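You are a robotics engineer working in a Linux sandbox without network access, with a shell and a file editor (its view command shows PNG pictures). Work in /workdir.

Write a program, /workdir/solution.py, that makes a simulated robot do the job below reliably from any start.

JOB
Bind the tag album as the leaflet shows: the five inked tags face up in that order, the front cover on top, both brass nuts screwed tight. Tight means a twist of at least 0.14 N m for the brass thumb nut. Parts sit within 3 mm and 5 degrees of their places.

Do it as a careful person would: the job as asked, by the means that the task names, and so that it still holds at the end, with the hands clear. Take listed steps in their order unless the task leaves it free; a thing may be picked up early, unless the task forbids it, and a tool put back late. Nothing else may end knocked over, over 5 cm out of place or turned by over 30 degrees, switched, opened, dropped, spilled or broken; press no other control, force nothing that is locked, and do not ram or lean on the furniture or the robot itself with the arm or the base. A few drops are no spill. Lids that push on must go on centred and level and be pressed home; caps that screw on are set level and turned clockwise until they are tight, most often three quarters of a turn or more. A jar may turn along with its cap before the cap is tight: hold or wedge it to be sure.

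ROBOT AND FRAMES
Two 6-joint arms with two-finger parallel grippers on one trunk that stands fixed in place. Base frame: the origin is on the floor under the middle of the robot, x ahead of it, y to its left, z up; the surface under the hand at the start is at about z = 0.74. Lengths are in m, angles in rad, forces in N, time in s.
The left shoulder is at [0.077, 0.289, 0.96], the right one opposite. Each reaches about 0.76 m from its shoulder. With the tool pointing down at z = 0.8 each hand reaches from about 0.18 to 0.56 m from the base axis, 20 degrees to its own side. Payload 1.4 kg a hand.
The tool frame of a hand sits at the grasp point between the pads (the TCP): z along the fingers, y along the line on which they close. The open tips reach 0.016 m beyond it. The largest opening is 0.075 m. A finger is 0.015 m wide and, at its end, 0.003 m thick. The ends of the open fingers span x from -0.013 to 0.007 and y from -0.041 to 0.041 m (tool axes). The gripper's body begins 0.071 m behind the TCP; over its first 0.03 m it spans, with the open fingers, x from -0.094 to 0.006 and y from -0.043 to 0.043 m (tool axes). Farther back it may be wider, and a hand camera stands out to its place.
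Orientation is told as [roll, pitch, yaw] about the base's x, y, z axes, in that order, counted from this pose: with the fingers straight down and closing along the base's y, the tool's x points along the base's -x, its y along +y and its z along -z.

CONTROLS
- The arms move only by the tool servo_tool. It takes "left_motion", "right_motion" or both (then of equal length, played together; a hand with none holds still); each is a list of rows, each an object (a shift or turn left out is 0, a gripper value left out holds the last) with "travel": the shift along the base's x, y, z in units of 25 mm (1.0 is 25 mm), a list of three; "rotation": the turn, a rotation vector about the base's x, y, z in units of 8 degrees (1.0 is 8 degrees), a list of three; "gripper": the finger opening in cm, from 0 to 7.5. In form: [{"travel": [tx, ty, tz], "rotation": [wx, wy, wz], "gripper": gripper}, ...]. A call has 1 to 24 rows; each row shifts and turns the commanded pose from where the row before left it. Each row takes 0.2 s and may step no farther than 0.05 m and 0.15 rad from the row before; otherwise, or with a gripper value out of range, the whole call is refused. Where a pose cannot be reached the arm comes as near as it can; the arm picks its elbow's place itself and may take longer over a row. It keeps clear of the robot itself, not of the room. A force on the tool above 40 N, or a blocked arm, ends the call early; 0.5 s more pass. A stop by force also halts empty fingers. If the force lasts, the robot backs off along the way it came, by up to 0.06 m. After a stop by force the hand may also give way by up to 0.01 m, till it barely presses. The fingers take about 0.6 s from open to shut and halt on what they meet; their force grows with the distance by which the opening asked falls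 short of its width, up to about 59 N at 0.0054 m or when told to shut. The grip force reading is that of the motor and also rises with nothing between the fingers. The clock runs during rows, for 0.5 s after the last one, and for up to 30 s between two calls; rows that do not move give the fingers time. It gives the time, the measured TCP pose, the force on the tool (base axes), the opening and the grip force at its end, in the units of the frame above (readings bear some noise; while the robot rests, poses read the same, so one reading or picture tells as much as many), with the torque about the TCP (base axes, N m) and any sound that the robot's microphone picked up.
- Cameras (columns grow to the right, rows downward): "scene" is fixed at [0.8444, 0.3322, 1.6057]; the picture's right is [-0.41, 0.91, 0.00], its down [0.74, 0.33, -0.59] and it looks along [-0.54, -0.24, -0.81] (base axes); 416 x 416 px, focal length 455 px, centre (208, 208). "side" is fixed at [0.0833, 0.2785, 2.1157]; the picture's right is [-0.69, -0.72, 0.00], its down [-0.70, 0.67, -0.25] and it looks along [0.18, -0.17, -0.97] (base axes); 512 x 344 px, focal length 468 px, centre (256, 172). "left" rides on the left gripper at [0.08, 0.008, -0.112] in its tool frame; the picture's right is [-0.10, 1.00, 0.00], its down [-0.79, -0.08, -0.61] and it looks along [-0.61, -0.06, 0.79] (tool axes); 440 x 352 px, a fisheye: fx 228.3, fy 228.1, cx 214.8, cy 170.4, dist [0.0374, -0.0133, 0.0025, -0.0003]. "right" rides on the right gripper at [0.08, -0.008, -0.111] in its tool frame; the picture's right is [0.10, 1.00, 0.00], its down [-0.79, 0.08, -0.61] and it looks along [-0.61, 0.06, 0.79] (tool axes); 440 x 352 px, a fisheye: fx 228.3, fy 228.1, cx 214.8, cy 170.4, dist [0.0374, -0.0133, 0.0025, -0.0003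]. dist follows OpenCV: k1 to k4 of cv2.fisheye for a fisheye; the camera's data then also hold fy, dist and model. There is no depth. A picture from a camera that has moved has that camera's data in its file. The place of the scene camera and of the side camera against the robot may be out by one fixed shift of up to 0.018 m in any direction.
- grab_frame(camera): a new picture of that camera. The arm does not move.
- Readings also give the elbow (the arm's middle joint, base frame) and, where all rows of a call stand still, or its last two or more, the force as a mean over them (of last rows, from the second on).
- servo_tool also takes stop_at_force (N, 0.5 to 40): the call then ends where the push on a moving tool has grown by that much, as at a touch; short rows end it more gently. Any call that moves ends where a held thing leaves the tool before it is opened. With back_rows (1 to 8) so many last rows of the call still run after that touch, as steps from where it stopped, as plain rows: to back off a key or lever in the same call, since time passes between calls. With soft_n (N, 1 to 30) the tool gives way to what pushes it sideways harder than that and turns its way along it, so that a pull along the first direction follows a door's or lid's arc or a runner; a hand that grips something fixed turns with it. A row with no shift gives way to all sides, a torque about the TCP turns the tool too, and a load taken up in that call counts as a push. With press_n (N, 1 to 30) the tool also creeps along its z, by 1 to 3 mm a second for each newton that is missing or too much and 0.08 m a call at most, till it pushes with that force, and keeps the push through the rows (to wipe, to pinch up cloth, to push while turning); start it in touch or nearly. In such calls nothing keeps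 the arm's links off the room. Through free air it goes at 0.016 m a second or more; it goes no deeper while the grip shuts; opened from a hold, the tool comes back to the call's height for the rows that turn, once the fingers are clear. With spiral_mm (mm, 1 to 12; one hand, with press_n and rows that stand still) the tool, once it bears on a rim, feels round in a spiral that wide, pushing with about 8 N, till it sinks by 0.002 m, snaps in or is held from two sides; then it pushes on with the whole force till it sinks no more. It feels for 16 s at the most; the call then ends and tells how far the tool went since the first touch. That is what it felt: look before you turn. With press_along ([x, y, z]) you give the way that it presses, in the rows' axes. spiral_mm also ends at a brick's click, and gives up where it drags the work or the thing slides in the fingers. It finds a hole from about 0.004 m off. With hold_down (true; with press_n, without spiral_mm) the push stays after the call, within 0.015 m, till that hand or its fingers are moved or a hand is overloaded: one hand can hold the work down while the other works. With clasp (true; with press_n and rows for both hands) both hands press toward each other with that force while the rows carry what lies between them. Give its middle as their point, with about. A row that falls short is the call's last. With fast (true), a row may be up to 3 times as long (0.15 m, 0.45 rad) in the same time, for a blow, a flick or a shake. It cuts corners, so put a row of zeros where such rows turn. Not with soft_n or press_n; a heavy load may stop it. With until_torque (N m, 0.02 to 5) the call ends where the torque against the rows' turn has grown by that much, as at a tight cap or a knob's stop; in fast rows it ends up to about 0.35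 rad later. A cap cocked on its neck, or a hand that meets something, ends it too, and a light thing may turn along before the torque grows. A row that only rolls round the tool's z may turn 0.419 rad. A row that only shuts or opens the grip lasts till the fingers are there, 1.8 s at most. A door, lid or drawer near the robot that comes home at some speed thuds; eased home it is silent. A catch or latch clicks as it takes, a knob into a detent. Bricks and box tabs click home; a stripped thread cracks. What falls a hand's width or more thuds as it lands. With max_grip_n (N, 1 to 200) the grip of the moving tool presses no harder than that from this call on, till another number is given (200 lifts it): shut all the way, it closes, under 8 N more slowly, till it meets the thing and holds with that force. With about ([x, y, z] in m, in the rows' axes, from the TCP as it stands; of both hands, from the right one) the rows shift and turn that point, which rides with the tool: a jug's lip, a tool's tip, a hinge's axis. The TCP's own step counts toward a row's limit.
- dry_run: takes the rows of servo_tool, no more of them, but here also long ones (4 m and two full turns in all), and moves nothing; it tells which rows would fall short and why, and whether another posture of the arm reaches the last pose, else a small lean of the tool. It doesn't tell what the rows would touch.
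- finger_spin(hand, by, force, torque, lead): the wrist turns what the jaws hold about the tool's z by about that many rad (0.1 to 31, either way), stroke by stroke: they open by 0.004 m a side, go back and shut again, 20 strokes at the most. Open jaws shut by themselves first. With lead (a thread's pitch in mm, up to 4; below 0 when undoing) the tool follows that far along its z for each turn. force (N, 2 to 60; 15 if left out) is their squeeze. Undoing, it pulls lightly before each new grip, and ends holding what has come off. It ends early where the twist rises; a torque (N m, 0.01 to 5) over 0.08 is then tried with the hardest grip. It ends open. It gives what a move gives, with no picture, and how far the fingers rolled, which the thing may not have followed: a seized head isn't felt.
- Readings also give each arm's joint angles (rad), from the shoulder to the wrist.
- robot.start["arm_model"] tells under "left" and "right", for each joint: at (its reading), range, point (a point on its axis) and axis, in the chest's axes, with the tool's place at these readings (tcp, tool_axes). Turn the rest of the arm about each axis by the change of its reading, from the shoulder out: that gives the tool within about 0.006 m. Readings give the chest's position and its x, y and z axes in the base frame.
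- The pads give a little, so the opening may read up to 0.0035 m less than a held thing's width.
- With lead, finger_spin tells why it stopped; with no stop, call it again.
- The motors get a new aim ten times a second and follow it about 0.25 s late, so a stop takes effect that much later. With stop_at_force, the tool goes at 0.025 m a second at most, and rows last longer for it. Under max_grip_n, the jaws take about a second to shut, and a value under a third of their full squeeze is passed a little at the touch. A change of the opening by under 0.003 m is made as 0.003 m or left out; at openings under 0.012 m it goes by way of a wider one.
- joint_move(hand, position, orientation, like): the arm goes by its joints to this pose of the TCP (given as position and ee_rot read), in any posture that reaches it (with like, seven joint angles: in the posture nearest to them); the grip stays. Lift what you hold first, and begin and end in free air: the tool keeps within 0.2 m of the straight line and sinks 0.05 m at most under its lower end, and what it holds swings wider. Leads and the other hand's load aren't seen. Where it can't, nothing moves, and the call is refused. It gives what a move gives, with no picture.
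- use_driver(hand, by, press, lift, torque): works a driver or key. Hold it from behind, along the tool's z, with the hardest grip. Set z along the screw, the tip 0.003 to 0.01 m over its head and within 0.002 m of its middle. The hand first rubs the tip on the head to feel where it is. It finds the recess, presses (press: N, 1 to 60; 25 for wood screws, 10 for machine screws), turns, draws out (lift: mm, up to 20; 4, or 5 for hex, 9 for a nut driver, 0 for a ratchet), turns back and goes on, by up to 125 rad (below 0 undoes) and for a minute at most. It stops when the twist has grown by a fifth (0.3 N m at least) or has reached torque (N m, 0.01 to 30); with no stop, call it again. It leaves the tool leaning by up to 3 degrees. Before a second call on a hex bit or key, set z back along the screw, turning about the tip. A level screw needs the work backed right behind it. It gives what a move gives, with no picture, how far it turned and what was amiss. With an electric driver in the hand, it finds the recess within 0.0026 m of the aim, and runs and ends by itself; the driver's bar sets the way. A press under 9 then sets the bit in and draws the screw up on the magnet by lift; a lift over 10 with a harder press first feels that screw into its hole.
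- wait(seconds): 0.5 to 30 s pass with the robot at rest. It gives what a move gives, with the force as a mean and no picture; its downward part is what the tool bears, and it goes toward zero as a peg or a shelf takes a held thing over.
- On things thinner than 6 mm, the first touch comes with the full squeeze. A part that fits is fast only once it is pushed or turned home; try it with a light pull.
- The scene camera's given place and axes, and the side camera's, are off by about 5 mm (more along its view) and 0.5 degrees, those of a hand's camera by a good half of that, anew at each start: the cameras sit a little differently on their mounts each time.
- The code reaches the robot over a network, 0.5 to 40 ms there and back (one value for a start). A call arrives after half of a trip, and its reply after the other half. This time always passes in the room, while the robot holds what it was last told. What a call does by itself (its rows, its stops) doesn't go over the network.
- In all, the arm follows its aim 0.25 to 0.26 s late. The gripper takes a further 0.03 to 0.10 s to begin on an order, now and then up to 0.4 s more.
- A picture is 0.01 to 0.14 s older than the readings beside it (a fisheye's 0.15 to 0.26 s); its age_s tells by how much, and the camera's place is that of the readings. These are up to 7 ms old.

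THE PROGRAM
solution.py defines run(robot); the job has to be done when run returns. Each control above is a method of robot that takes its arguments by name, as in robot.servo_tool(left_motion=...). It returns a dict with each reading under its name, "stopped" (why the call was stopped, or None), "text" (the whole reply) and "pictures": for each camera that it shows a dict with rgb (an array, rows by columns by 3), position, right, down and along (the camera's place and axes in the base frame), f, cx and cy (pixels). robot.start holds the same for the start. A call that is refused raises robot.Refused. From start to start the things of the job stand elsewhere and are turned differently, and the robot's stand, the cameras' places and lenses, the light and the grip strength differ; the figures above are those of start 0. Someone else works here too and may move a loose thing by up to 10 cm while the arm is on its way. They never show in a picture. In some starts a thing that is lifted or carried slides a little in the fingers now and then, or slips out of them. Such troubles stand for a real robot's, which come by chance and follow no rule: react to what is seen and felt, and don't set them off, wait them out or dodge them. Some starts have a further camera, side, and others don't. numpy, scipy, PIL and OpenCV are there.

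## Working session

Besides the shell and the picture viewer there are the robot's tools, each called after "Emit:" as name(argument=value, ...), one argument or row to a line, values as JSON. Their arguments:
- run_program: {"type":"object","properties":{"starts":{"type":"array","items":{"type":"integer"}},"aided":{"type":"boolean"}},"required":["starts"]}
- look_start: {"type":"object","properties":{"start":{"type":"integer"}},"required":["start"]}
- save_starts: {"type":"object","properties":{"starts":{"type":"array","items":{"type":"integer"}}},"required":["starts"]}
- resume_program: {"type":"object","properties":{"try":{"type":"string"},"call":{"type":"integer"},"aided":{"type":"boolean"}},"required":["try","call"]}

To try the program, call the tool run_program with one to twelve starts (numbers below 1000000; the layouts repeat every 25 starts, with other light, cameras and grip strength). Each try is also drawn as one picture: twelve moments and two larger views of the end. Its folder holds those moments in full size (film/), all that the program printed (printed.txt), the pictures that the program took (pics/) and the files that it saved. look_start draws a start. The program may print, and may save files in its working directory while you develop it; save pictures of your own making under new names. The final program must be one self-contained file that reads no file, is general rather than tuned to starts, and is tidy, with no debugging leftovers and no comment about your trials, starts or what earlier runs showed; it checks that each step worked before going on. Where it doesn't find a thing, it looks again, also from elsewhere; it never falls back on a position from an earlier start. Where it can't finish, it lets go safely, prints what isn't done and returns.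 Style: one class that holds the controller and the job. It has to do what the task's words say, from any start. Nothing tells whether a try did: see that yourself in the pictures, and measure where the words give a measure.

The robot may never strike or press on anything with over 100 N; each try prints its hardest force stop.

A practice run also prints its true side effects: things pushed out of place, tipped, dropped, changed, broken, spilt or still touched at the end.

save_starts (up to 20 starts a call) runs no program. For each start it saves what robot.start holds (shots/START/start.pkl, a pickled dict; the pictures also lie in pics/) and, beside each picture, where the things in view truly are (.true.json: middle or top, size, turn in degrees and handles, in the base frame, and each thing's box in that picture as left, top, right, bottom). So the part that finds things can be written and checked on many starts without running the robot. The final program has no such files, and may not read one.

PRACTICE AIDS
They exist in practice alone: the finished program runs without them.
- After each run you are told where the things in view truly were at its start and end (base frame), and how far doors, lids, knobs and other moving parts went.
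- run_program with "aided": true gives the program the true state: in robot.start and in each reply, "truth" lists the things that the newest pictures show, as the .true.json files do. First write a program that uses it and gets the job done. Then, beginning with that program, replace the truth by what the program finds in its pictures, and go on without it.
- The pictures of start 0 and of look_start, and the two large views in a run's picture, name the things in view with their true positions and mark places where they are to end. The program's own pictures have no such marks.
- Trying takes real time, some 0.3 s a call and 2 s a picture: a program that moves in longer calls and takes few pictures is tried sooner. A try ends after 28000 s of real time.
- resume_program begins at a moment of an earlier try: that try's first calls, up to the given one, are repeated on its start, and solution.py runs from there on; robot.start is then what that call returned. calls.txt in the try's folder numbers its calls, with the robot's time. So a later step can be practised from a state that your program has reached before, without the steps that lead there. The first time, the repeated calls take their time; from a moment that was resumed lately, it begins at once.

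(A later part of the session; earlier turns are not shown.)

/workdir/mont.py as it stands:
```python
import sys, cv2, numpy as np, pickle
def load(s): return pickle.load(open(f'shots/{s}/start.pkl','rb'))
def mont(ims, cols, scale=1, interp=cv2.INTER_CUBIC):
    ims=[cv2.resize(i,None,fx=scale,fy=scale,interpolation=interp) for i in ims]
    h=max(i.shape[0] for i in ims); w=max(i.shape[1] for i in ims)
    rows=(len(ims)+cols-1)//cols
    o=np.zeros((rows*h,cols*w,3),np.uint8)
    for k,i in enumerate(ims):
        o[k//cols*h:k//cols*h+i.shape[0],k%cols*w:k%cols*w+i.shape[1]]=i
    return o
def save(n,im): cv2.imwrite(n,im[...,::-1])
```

View /workdir/v/a.png

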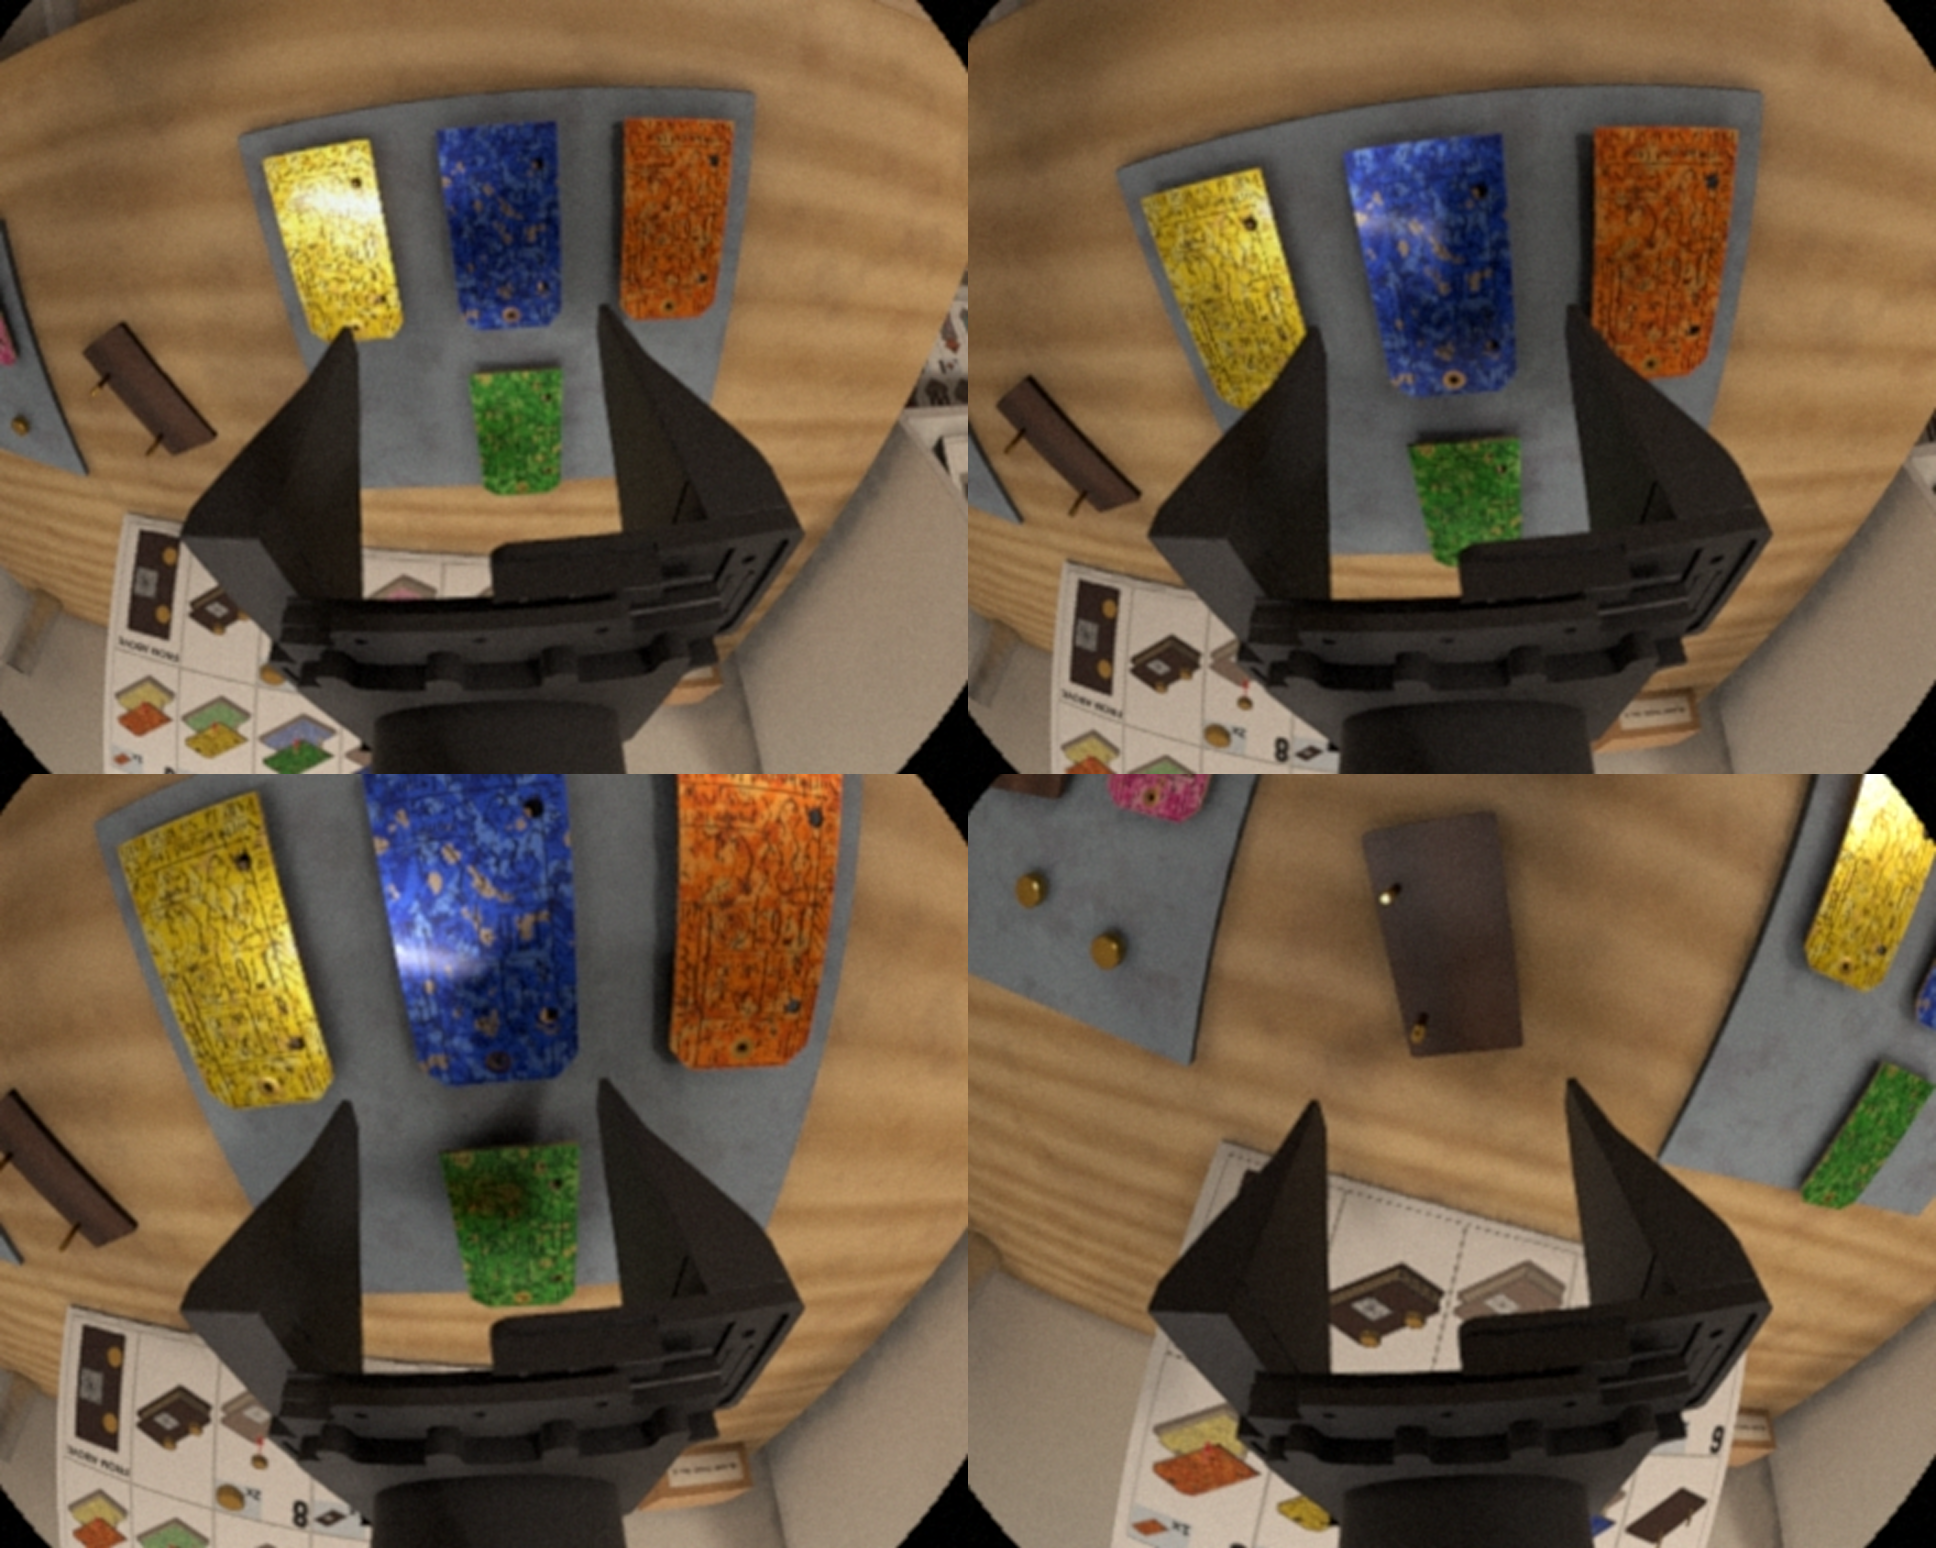

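View /workdir/v/b.png

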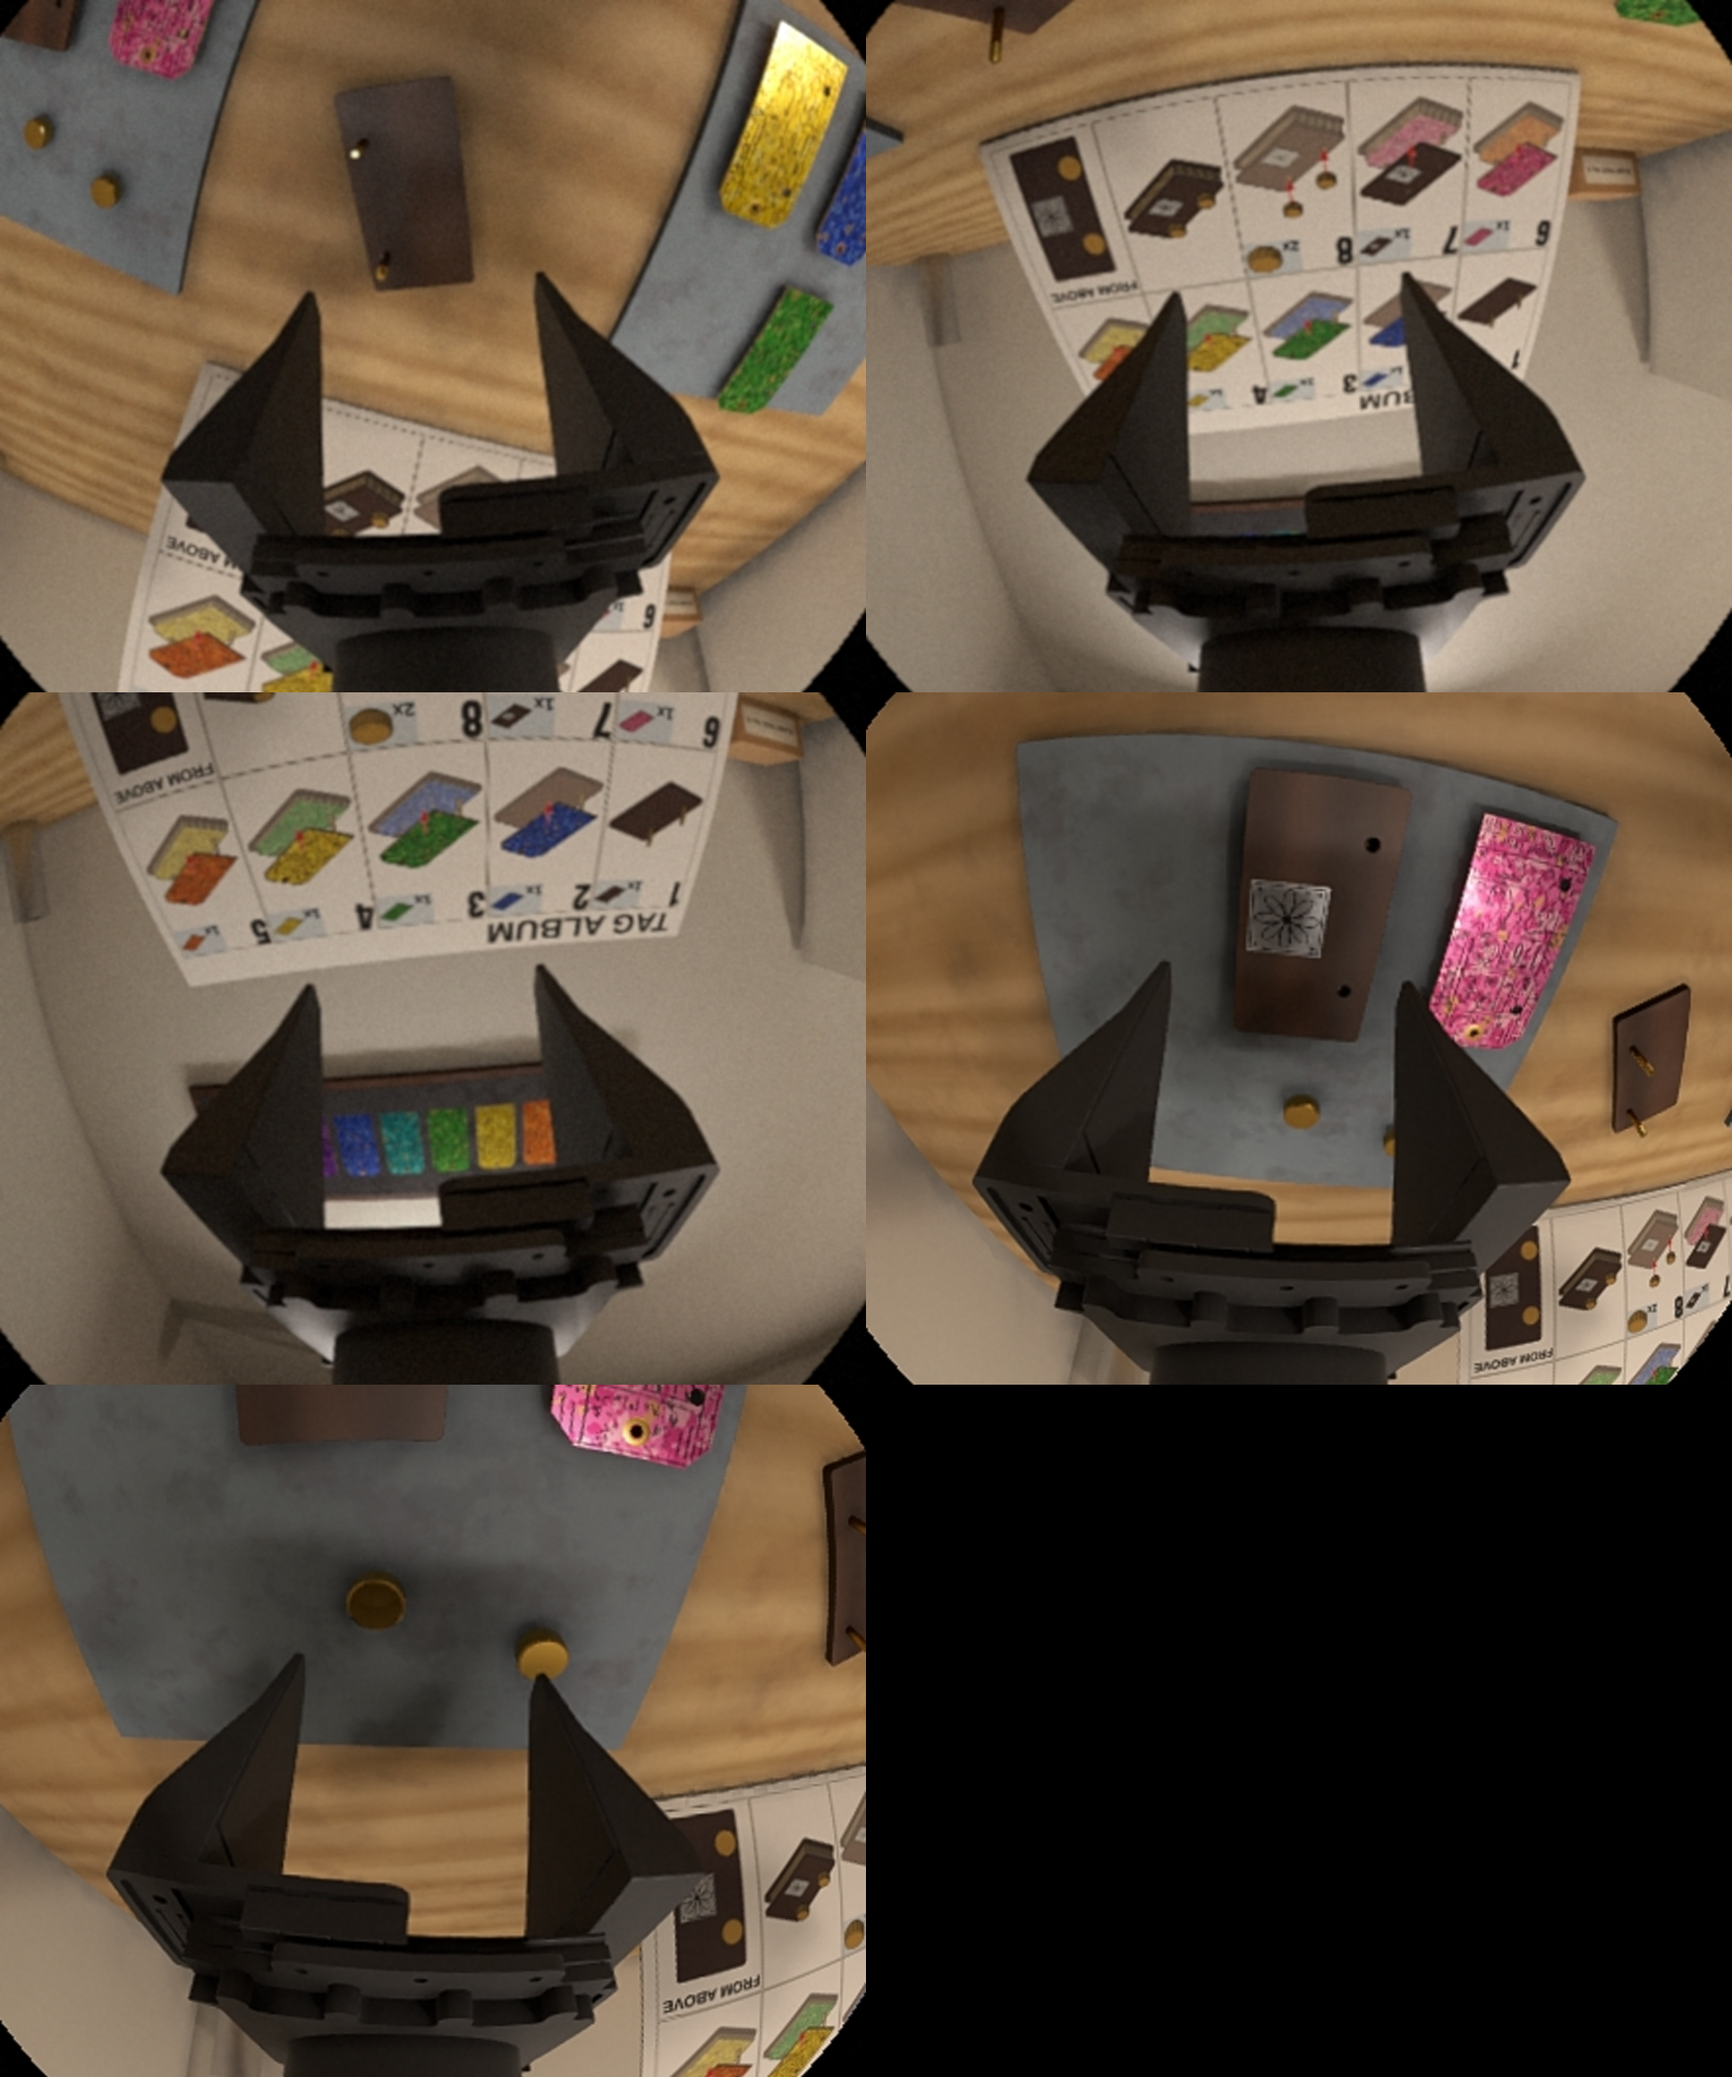

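```bash
cd /workdir; cat > kin.py <<'EOF'
import numpy as np
from scipy.spatial.transform import Rotation as Rot
R0=np.diag([-1.,1,-1])
J=[0,1,3,4,5,6]
def rotv(v):
    a=np.linalg.norm(v)
    if a<1e-12: return np.eye(3)
    k=v/a; K=np.array([[0,-k[2],k[1]],[k[2],0,-k[0]],[-k[1],k[0],0]])
    return np.eye(3)+np.sin(a)*K+(1-np.cos(a))*K@K
def logr(R): return Rot.from_matrix(R).as_rotvec()
def rpy(r): return Rot.from_euler('xyz',r).as_matrix()@R0
class Arm:
    def __init__(s,start,h):
        m=start['arm_model'][h]
        s.at=np.array(m['at'])[J]; s.rng=np.array(m['range'])[J]
        s.pt=np.array(m['point'])[J]+[0,0,0.96]; s.ax=np.array(m['axis'])[J]; s.ax/=np.linalg.norm(s.ax,axis=1)[:,None]
        s.tcp=np.array(m['tcp'])+[0,0,0.96]
        u,_,vt=np.linalg.svd(np.array(m['tool_axes']).T); s.R=u@vt
    def fk(s,q,jac=False):
        R=np.eye(3); t=np.zeros(3); A=[];P=[]
        for i in range(6):
            A.append(R@s.ax[i]); P.append(R@s.pt[i]+t)
            Ri=rotv(s.ax[i]*(q[i]-s.at[i])); t=t+R@(s.pt[i]-Ri@s.pt[i]); R=R@Ri
        p=R@s.tcp+t
        if not jac: return p,R@s.R
        A=np.array(A);P=np.array(P)
        return p,R@s.R,np.vstack([np.cross(A,p-P).T,A.T])
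    def ik(s,p,R,q0=None,n=60):
        q=(s.at if q0 is None else q0).copy()
        for _ in range(n):
            p1,R1,Jm=s.fk(q,True)
            e=np.r_[p-p1,logr(R@R1.T)]
            if np.abs(e).max()<1e-7: break
            dq=np.linalg.solve(Jm.T@Jm+1e-6*np.eye(6),Jm.T@e)
            q=q+dq/max(1,np.abs(dq).max()/0.3)
        return q,np.abs(e).max()
EOF
cat > k1.py <<'EOF'
from kin import *; import pickle
from mont import load
np.set_printoptions(precision=4,suppress=True,linewidth=200)
st=load(0); A={h:Arm(st,h) for h in('left','right')}
L=pickle.load(open('runs/003_start0/log.pkl','rb'))
for n,k,r in L[::3]:
    if n!='servo_tool': continue
    h='left' if 'left_motion' in k else 'right'
    q=np.array(r[h+'_joint angles'])[J]; p,R=A[h].fk(q)
    print(h,q,(p-r[h+'_position'])*1000,logr(R@rpy(r[h+'_ee_rot']).T)*1000)
a=A['left']
q=np.array([0,0,np.pi/2,np.pi/2,np.pi/2,0]); print(a.fk(q,True))
for z in (0.76,0.78,0.80,0.85,0.9):
    row=[]
    for pitch in (0,5,10,15,20,25,30,40):
        rs=[];q=a.at
        for r in np.arange(0.3,0.8,0.002):
            q,e=a.ik(np.array([0.06+r,0.3,z]),rpy([0,-np.radians(pitch),0]),q)
            if e<1e-5 and (q>a.rng[:,0]).all() and (q<a.rng[:,1]).all(): rs.append(r); ql=q
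            else: break
        row.append('%d:%.3f(q4=%.2f q5=%.2f)'%(pitch,max(rs),ql[2],ql[3]))
    print(z,*row)
EOF
python3 k1.py
```

```text
left [0.14  0.309 1.918 0.909 1.581 0.229] [ 0.0795 -0.1115  0.345 ] [-0.2047 -0.8192  0.1596]
left [0.14  0.309 1.922 0.895 1.581 0.216] [-0.1897 -0.2194 -0.0771] [-0.3623  0.523  -0.817 ]
left [0.14  0.312 1.922 0.895 1.581 0.216] [ 0.1346 -0.2806  0.2092] [ 0.361  -0.4945 -0.817 ]
left [0.14  0.319 1.922 0.895 1.581 0.216] [ 0.0821 -0.2887  0.2137] [-0.1239 -0.695  -0.8395]
left [0.138 0.326 1.922 0.895 1.581 0.215] [-0.0914  0.2207  0.0233] [-0.6086 -0.8854  0.1551]
left [0.138 0.326 1.922 0.895 1.581 0.215] [-0.0914  0.2207 -0.0767] [-0.7626  1.1086  0.1545]
left [0.138 0.326 1.922 0.895 1.581 0.213] [ 0.0018  0.1086 -0.0758] [-0.7615  1.1302 -1.8454]
left [0.129 0.326 1.923 0.895 1.581 0.204] [-0.2597  0.1234  0.1434] [0.515  0.2966 0.1559]
left [0.127 0.326 1.923 0.895 1.581 0.201] [0.0183 0.0272 0.0448] [0.5122 0.3274 1.156 ]
left [0.133 0.326 1.923 0.894 1.581 0.201] [ 0.2893 -0.42    0.0011] [-0.6156 -0.7353 -1.8441]
left [0.122 0.564 1.672 0.958 1.571 0.199] [-0.214  -0.2014 -0.0957] [-0.4682  1.2665  0.4511]
left [0.572 1.269 0.337 1.508 1.559 0.953] [0.4021 0.2226 0.2672] [-0.6502 -1.8252  1.0918]
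left [ 0.618  0.438  2.023 -0.358  2.138  0.302] [-0.2797 -0.3873 -0.0214] [-0.7983  0.4491 -0.0593]
right [0.113 0.838 1.389 0.834 1.564 0.333] [-0.0232 -0.2958 -0.2479] [ 0.0298  1.108  -0.9228]
(array([0.2809, 0.3   , 1.0438]), array([[-1.    , -0.0002,  0.    ],
       [-0.0002,  1.    ,  0.0001],
       [-0.    ,  0.0001, -1.    ]]), array([[-0.    ,  0.0838, -0.1803, -0.2403, -0.    ,  0.0001],
       [-0.2209,  0.    , -0.    , -0.    ,  0.1663, -0.0441],
       [-0.    , -0.201 , -0.201 ,  0.0441,  0.    , -0.    ],
       [ 0.    , -0.0001, -0.0001, -0.0001,  1.    ,  0.    ],
       [ 0.    ,  1.    ,  1.    ,  1.    ,  0.0001, -0.0001],
       [-1.    ,  0.    , -0.    ,  0.    ,  0.    ,  1.    ]]))
0.76 0:0.490(q4=0.34 q5=1.36) 5:0.510(q4=0.39 q5=1.25) 10:0.532(q4=0.34 q5=1.19) 15:0.554(q4=0.27 q5=1.14) 20:0.574(q4=0.39 q5=0.99) 25:0.596(q4=0.33 q5=0.92) 30:0.616(q4=0.38 q5=0.79) 40:0.656(q4=0.35 q5=0.60)
0.78 0:0.488(q4=0.34 q5=1.40) 5:0.508(q4=0.39 q5=1.29) 10:0.530(q4=0.33 q5=1.23) 15:0.550(q4=0.41 q5=1.10) 20:0.572(q4=0.39 q5=1.02) 25:0.594(q4=0.35 q5=0.95) 30:0.614(q4=0.41 q5=0.82) 40:0.654(q4=0.41 q5=0.61)
0.8 0:0.484(q4=0.41 q5=1.40) 5:0.506(q4=0.33 q5=1.36) 10:0.526(q4=0.40 q5=1.24) 15:0.548(q4=0.37 q5=1.17) 20:0.570(q4=0.34 q5=1.09) 25:0.592(q4=0.29 q5=1.02) 30:0.612(q4=0.39 q5=0.87) 40:0.654(q4=0.31 q5=0.70)
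0.85 0:0.474(q4=0.39 q5=1.51) 5:0.494(q4=0.41 q5=1.42) 10:0.516(q4=0.35 q5=1.36) 15:0.538(q4=0.31 q5=1.30) 20:0.560(q4=0.29 q5=1.21) 25:0.582(q4=0.29 q5=1.12) 30:0.604(q4=0.27 q5=1.03) 40:0.646(q4=0.34 q5=0.78)
0.9 0:0.452(q4=0.57 q5=1.52) 5:0.478(q4=0.40 q5=1.53) 10:0.500(q4=0.33 q5=1.47) 15:0.522(q4=0.29 q5=1.41) 20:0.544(q4=0.31 q5=1.31) 25:0.566(q4=0.35 q5=1.19) 30:0.588(q4=0.38 q5=1.07) 40:0.632(q4=0.41 q5=0.85)
```

```bash
cd /workdir; cat > cam.py <<'EOF'
import numpy as np, cv2
class Cam:
    def __init__(s,p):
        s.rgb=p['rgb']; s.t=np.array(p['position'],float)
        u,_,vt=np.linalg.svd(np.array([p['right'],p['down'],p['along']],float).T); s.R=u@vt
        s.f=np.array([p['f'],p.get('fy',p['f'])]); s.c=np.array([p['cx'],p['cy']]); s.k=p.get('dist') if p.get('model')=='fisheye' else None
    def pix(s,X):
        if s.k is None: return X[...,:2]/X[...,2:]*s.f+s.c
        r=np.maximum(np.hypot(X[...,0],X[...,1]),1e-12); th=np.arctan2(r,X[...,2]); t2=th*th; k=s.k
        d=th*(1+t2*(k[0]+t2*(k[1]+t2*(k[2]+t2*k[3]))))
        return X[...,:2]*(d/r)[...,None]*s.f+s.c
    def proj(s,P): return s.pix((P-s.t)@s.R)
    def top(s,x0,x1,y0,y1,z,res):
        xs=np.arange(x1,x0,-res); ys=np.arange(y1,y0,-res)
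        X,Y=np.meshgrid(xs,ys,indexing='ij'); uv=s.proj(np.dstack([X,Y,np.full_like(X,z)])).astype(np.float32)
        return cv2.remap(s.rgb,uv[...,0],uv[...,1],cv2.INTER_LINEAR)
EOF
python3 -c "
from mont import *; from cam import *
ims=[]
for s in range(25):
    d=load(s); im=Cam(d['pictures']['scene']).top(0.15,0.85,-0.55,0.55,0.74,0.0028)
    for x in (0.3,0.4,0.5): r=int((0.85-x)/0.0028); im[r,::4]=255
    for sy in (0.3,-0.3): cv2.circle(im,(int((0.55-sy)/0.0028),int((0.85-0.06)/0.0028)),int(0.46/0.0028),(255,0,0),1)
    cv2.putText(im,str(s),(5,20),0,0.7,(255,255,0),2); ims.append(im)
save('v/a.png',mont(ims,5))
"
```

```text
(no output)
```

View /workdir/v/a.png

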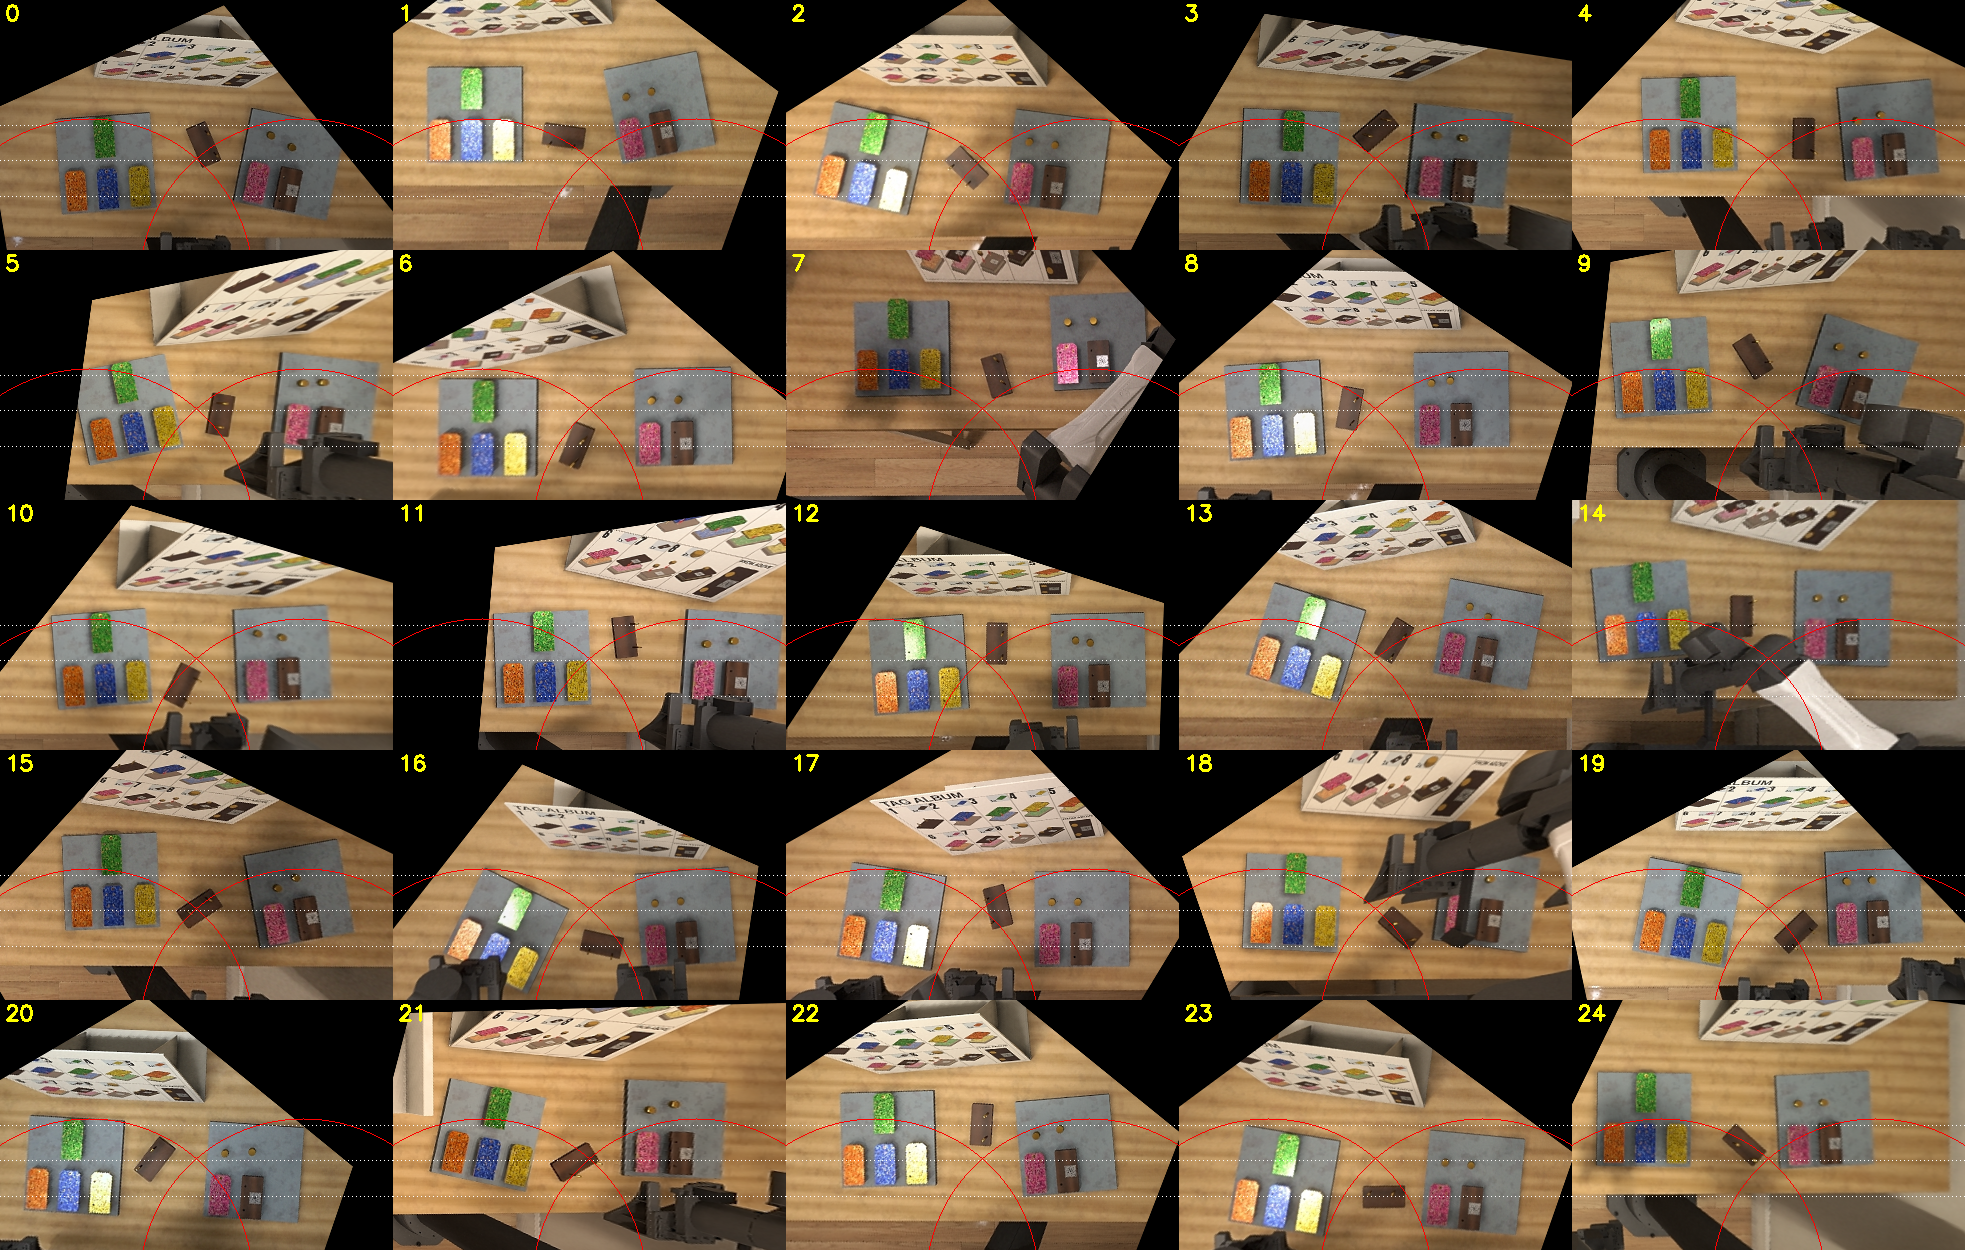

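```bash
cd /workdir; cat > devh.py <<'EOF'
import pickle, time
class Dev:
    def __init__(s,robot):
        s.robot=robot; s.r=robot.start; s.log=[('start',{},robot.start,None)]
        s.A={h:Arm(robot.start,h) for h in('left','right')}
        s.cmd={h:s.pose(h) for h in s.A}
    def pose(s,h): return np.array(s.r[h+'_position']), rpy(s.r[h+'_ee_rot'])
    def q(s,h): return np.array(s.r[h+'_joint angles'])[J]
    def call(s,name,note=None,**k):
        r=getattr(s.robot,name)(**k)
        if 'left_position' in r: s.r=r
        s.log.append((name,k,r,(note,dict(s.cmd))))
        if r.get('stopped') or 'reach' in r['text']: print(name,r.get('stopped'),[l for l in r['text'].split('\n') if 'reach' in l])
        return r
    def rows(s,h,poses,g=None):
        out=[]
        for p,R in poses:
            p0,Q0=s.cmd[h]
            row={'travel':list((p-p0)/0.025),'rotation':list(logr(R@Q0.T)/np.radians(8))}
            if g is not None: row['gripper']=g
            out.append(row); s.cmd[h]=(np.array(p),R)
        return out
    def move(s,h,p,R,g=None,step=0.03,note=None,hold=0,**k):
        p0,Q0=s.cmd[h]; d=np.array(p)-p0; w=logr(R@Q0.T)
        n=int(max(1,np.ceil(np.linalg.norm(d)/step),np.ceil(np.linalg.norm(w)/0.12)))
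        P=[(p0+d*i/n,rotv(w*i/n)@Q0) for i in range(1,n+1)]; P+=[P[-1]]*hold
        while P:
            r=s.call('servo_tool',note,**{h+'_motion':s.rows(h,P[:24],g)},**k); P=P[24:]
        return r
    def moveq(s,h,qs,g=None,note=None,**k):
        return s.call('servo_tool',note,**{h+'_motion':s.rows(h,[s.A[h].fk(q) for q in qs],g)},**k)
    def pic(s,c,note=None): return s.call('grab_frame',note,camera=c)['pictures'][c]
    def save(s): pickle.dump(s.log,open('log.pkl','wb'))
EOF
cat > exp2.py <<'EOF'
def run(robot):
    d=Dev(robot)
    for h,sg in (('left',1),('right',-1)):
        a=d.A[h]
        p=np.array([0.38,0.02*sg,0.83]); R=rpy([0,-0.25,0])
        if h=='right': d.move('left',[0.3,0.3,0.95],rpy([0,0,0]))
        d.move(h,p,R)
        q0,_=a.ik(p,R)
        amp=np.array([0.03,0.04,0.04,0.05,0.05,0.06])
        for k in range(100):
            ph=(k/40.0+0.25)%1; tri=4*ph-1 if ph<0.5 else 3-4*ph
            d.moveq(h,[q0+amp*tri*np.array([1,1,1,-1,1,1])],note=('id',h))
            if k%5==0: d.pic(h,('idpic',h))
    d.save()
EOF
cat kin.py devh.py exp2.py > solution.py
```

```text
(no output)
```

Emit:
run_program(
  starts=[0,2],
  aided=true,
)

```text
start 0: the program ran to its end; ended at 154 s after 243 calls; force stops 0; side effects: none; picture: runs/004_start0/film.png
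truly, at the start (base frame, m): album back middle [0.459, -0.012, 0.755], turned 113.0 degrees; blue album tag middle [0.346, 0.252, 0.757], turned -86.0 degrees; green album tag middle [0.483, 0.263, 0.757], turned -86.0 degrees; yellow album tag middle [0.352, 0.167, 0.757], turned -86.0 degrees; orange album tag middle [0.339, 0.338, 0.757], turned -86.0 degrees; pink album tag middle [0.363, -0.149, 0.757], turned -101.0 degrees; album front cover middle [0.347, -0.234, 0.758], turned -101.0 degrees; brass thumb nut middle [0.49, -0.189, 0.754], turned 150.0 degrees; brass thumb nut middle [0.458, -0.246, 0.754], turned 79.0 degrees; album tag board middle [0.407, 0.257, 0.748], turned -86.0 degrees; album cover board middle [0.407, -0.246, 0.748], turned -101.0 degrees; album leaflet middle [0.725, 0.075, 0.873], turned -94.0 degrees
truly, at the end (base frame, m): album back middle [0.459, -0.012, 0.755], turned 113.0 degrees; blue album tag middle [0.346, 0.252, 0.757], turned -86.0 degrees; green album tag middle [0.483, 0.263, 0.757], turned -86.0 degrees; yellow album tag middle [0.352, 0.167, 0.757], turned -86.0 degrees; orange album tag middle [0.339, 0.338, 0.757], turned -86.0 degrees; pink album tag middle [0.363, -0.149, 0.757], turned -101.0 degrees; album front cover middle [0.347, -0.234, 0.758], turned -101.0 degrees; brass thumb nut middle [0.49, -0.189, 0.754], turned 150.0 degrees; brass thumb nut middle [0.458, -0.246, 0.754], turned 79.0 degrees; album tag board middle [0.407, 0.257, 0.748], turned -86.0 degrees; album cover board middle [0.407, -0.246, 0.748], turned -101.0 degrees; album leaflet middle [0.725, 0.075, 0.873], turned -94.0 degrees

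start 2: the program ran to its end; ended at 155 s after 243 calls; force stops 0; side effects: none; picture: runs/004_start2/film.png
truly, at the start (base frame, m): album back middle [0.394, 0.023, 0.755], turned -46.0 degrees; blue album tag middle [0.36, 0.294, 0.757], turned -103.0 degrees; green album tag middle [0.495, 0.263, 0.757], turned -103.0 degrees; yellow album tag middle [0.341, 0.21, 0.757], turned -103.0 degrees; orange album tag middle [0.379, 0.378, 0.757], turned -103.0 degrees; pink album tag middle [0.359, -0.132, 0.757], turned -97.0 degrees; album front cover middle [0.348, -0.217, 0.758], turned -97.0 degrees; brass thumb nut middle [0.469, -0.152, 0.754], turned 83.0 degrees; brass thumb nut middle [0.46, -0.222, 0.754], turned 83.0 degrees; album cover board middle [0.409, -0.225, 0.748], turned -97.0 degrees; album tag board middle [0.421, 0.28, 0.748], turned -103.0 degrees
truly, at the end (base frame, m): album back middle [0.394, 0.023, 0.755], turned -46.0 degrees; blue album tag middle [0.36, 0.294, 0.757], turned -103.0 degrees; green album tag middle [0.495, 0.263, 0.757], turned -103.0 degrees; yellow album tag middle [0.341, 0.21, 0.757], turned -103.0 degrees; orange album tag middle [0.379, 0.378, 0.757], turned -103.0 degrees; pink album tag middle [0.359, -0.132, 0.757], turned -97.0 degrees; album front cover middle [0.348, -0.217, 0.758], turned -97.0 degrees; brass thumb nut middle [0.469, -0.152, 0.754], turned 83.0 degrees; brass thumb nut middle [0.46, -0.222, 0.754], turned 83.0 degrees; album cover board middle [0.409, -0.225, 0.748], turned -97.0 degrees; album tag board middle [0.421, 0.28, 0.748], turned -103.0 degrees; album leaflet middle [0.714, 0.012, 0.873], turned -90.0 degrees
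```

```bash
cd /workdir; python3 -c "import matplotlib; print(matplotlib.__version__)"; cat > plot.py <<'EOF'
import numpy as np, cv2
COL=[(220,30,30),(30,140,30),(30,30,220),(200,130,0),(150,0,180),(0,160,160),(90,90,90)]
def plot(series,title='',w=480,h=360,lines=True):
    im=np.full((h,w,3),255,np.uint8)
    xs=np.concatenate([np.ravel(s[0]) for s in series]); ys=np.concatenate([np.ravel(s[1]) for s in series])
    x0,x1,y0,y1=np.nanmin(xs),np.nanmax(xs)+1e-12,np.nanmin(ys),np.nanmax(ys)+1e-12
    X=lambda x:int(50+(x-x0)/(x1-x0)*(w-60)); Y=lambda y:int(h-25-(y-y0)/(y1-y0)*(h-50))
    for t in np.linspace(x0,x1,5): cv2.line(im,(X(t),20),(X(t),h-22),(225,225,225)); cv2.putText(im,'%.3g'%t,(X(t)-15,h-8),0,0.38,(0,0,0))
    for t in np.linspace(y0,y1,7): cv2.line(im,(48,Y(t)),(w-8,Y(t)),(225,225,225)); cv2.putText(im,'%.3g'%t,(2,Y(t)+4),0,0.38,(0,0,0))
    for i,(x,y) in enumerate(series):
        P=[(X(a),Y(b)) for a,b in zip(x,y) if np.isfinite(a+b)]
        for k,p in enumerate(P):
            cv2.circle(im,p,2,COL[i%7],-1)
            if k and lines: cv2.line(im,P[k-1],p,COL[i%7],1,cv2.LINE_AA)
    cv2.putText(im,title,(55,14),0,0.5,(0,0,0)); return im
EOF
cat > a2.py <<'EOF'
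from kin import *; from plot import *; from mont import *
np.set_printoptions(precision=4,suppress=True,linewidth=200)
ims=[]
for run in ('004_start0','004_start2'):
  L=pickle.load(open(f'runs/{run}/log.pkl','rb')); st=L[0][2]
  for h in ('left','right'):
    a=Arm(st,h); C=[];Q=[];T=[]
    for n,k,r,m in L[1:]:
        if m[0]==('id',h):
            q=np.array(r[h+'_joint angles'])[J]; C.append(a.ik(*m[1][h],q)[0]); Q.append(q)
            T.append(a.fk(q,True)[2].T@np.r_[r[h+'_wrist_force'],r[h+'_moment']])
    C=np.array(C);Q=np.array(Q);T=np.array(T); c0=C.mean(0)
    print(run,h,'kp',[round(np.polyfit(C[:,j]-Q[:,j],T[:,j],1)[0],1) for j in range(6)],'resid',[round(np.std(T[:,j]-np.polyval(np.polyfit(C[:,j]-Q[:,j],T[:,j],1),C[:,j]-Q[:,j])),3) for j in range(6)], 'off',[round(np.polyfit(C[:,j]-Q[:,j],T[:,j],1)[1],2) for j in range(6)])
    for j in range(6): ims.append(plot([((C[:,j]-c0[j])*1000,(Q[:,j]-c0[j])*1000)],f'{run} {h} j{j}',330,300))
save('v/a.png',mont(ims,6))
EOF
python3 a2.py
```

```text
004_start0 left kp [np.float64(-19.0), np.float64(-17.8), np.float64(-36.6), np.float64(4.7), np.float64(2.0), np.float64(-2.4)] resid [np.float64(0.237), np.float64(0.452), np.float64(0.411), np.float64(0.411), np.float64(0.098), np.float64(0.06)] off [np.float64(0.02), np.float64(0.11), np.float64(0.04), np.float64(0.12), np.float64(-0.0), np.float64(-0.02)]
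004_start0 right kp [np.float64(-26.3), np.float64(-19.2), np.float64(-38.5), np.float64(3.8), np.float64(3.5), np.float64(-3.1)] resid [np.float64(0.199), np.float64(0.44), np.float64(0.432), np.float64(0.42), np.float64(0.081), np.float64(0.057)] off [np.float64(-0.01), np.float64(0.06), np.float64(0.1), np.float64(0.1), np.float64(-0.01), np.float64(-0.02)]
004_start2 left kp [np.float64(-22.1), np.float64(-21.6), np.float64(-35.6), np.float64(5.4), np.float64(2.5), np.float64(-2.8)] resid [np.float64(0.223), np.float64(0.368), np.float64(0.359), np.float64(0.321), np.float64(0.092), np.float64(0.053)] off [np.float64(-0.01), np.float64(0.04), np.float64(0.16), np.float64(0.12), np.float64(0.0), np.float64(-0.01)]
004_start2 right kp [np.float64(-16.2), np.float64(-21.7), np.float64(-29.5), np.float64(2.4), np.float64(1.8), np.float64(-3.3)] resid [np.float64(0.205), np.float64(0.375), np.float64(0.418), np.float64(0.323), np.float64(0.083), np.float64(0.05)] off [np.float64(0.0), np.float64(0.02), np.float64(-0.02), np.float64(0.06), np.float64(0.01), np.float64(-0.01)]Traceback (most recent call last):
  File "<string>", line 1, in <module>
    import matplotlib; print(matplotlib.__version__)
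    ^^^^^^^^^^^^^^^^^
ModuleNotFoundError: No module named 'matplotlib'
```

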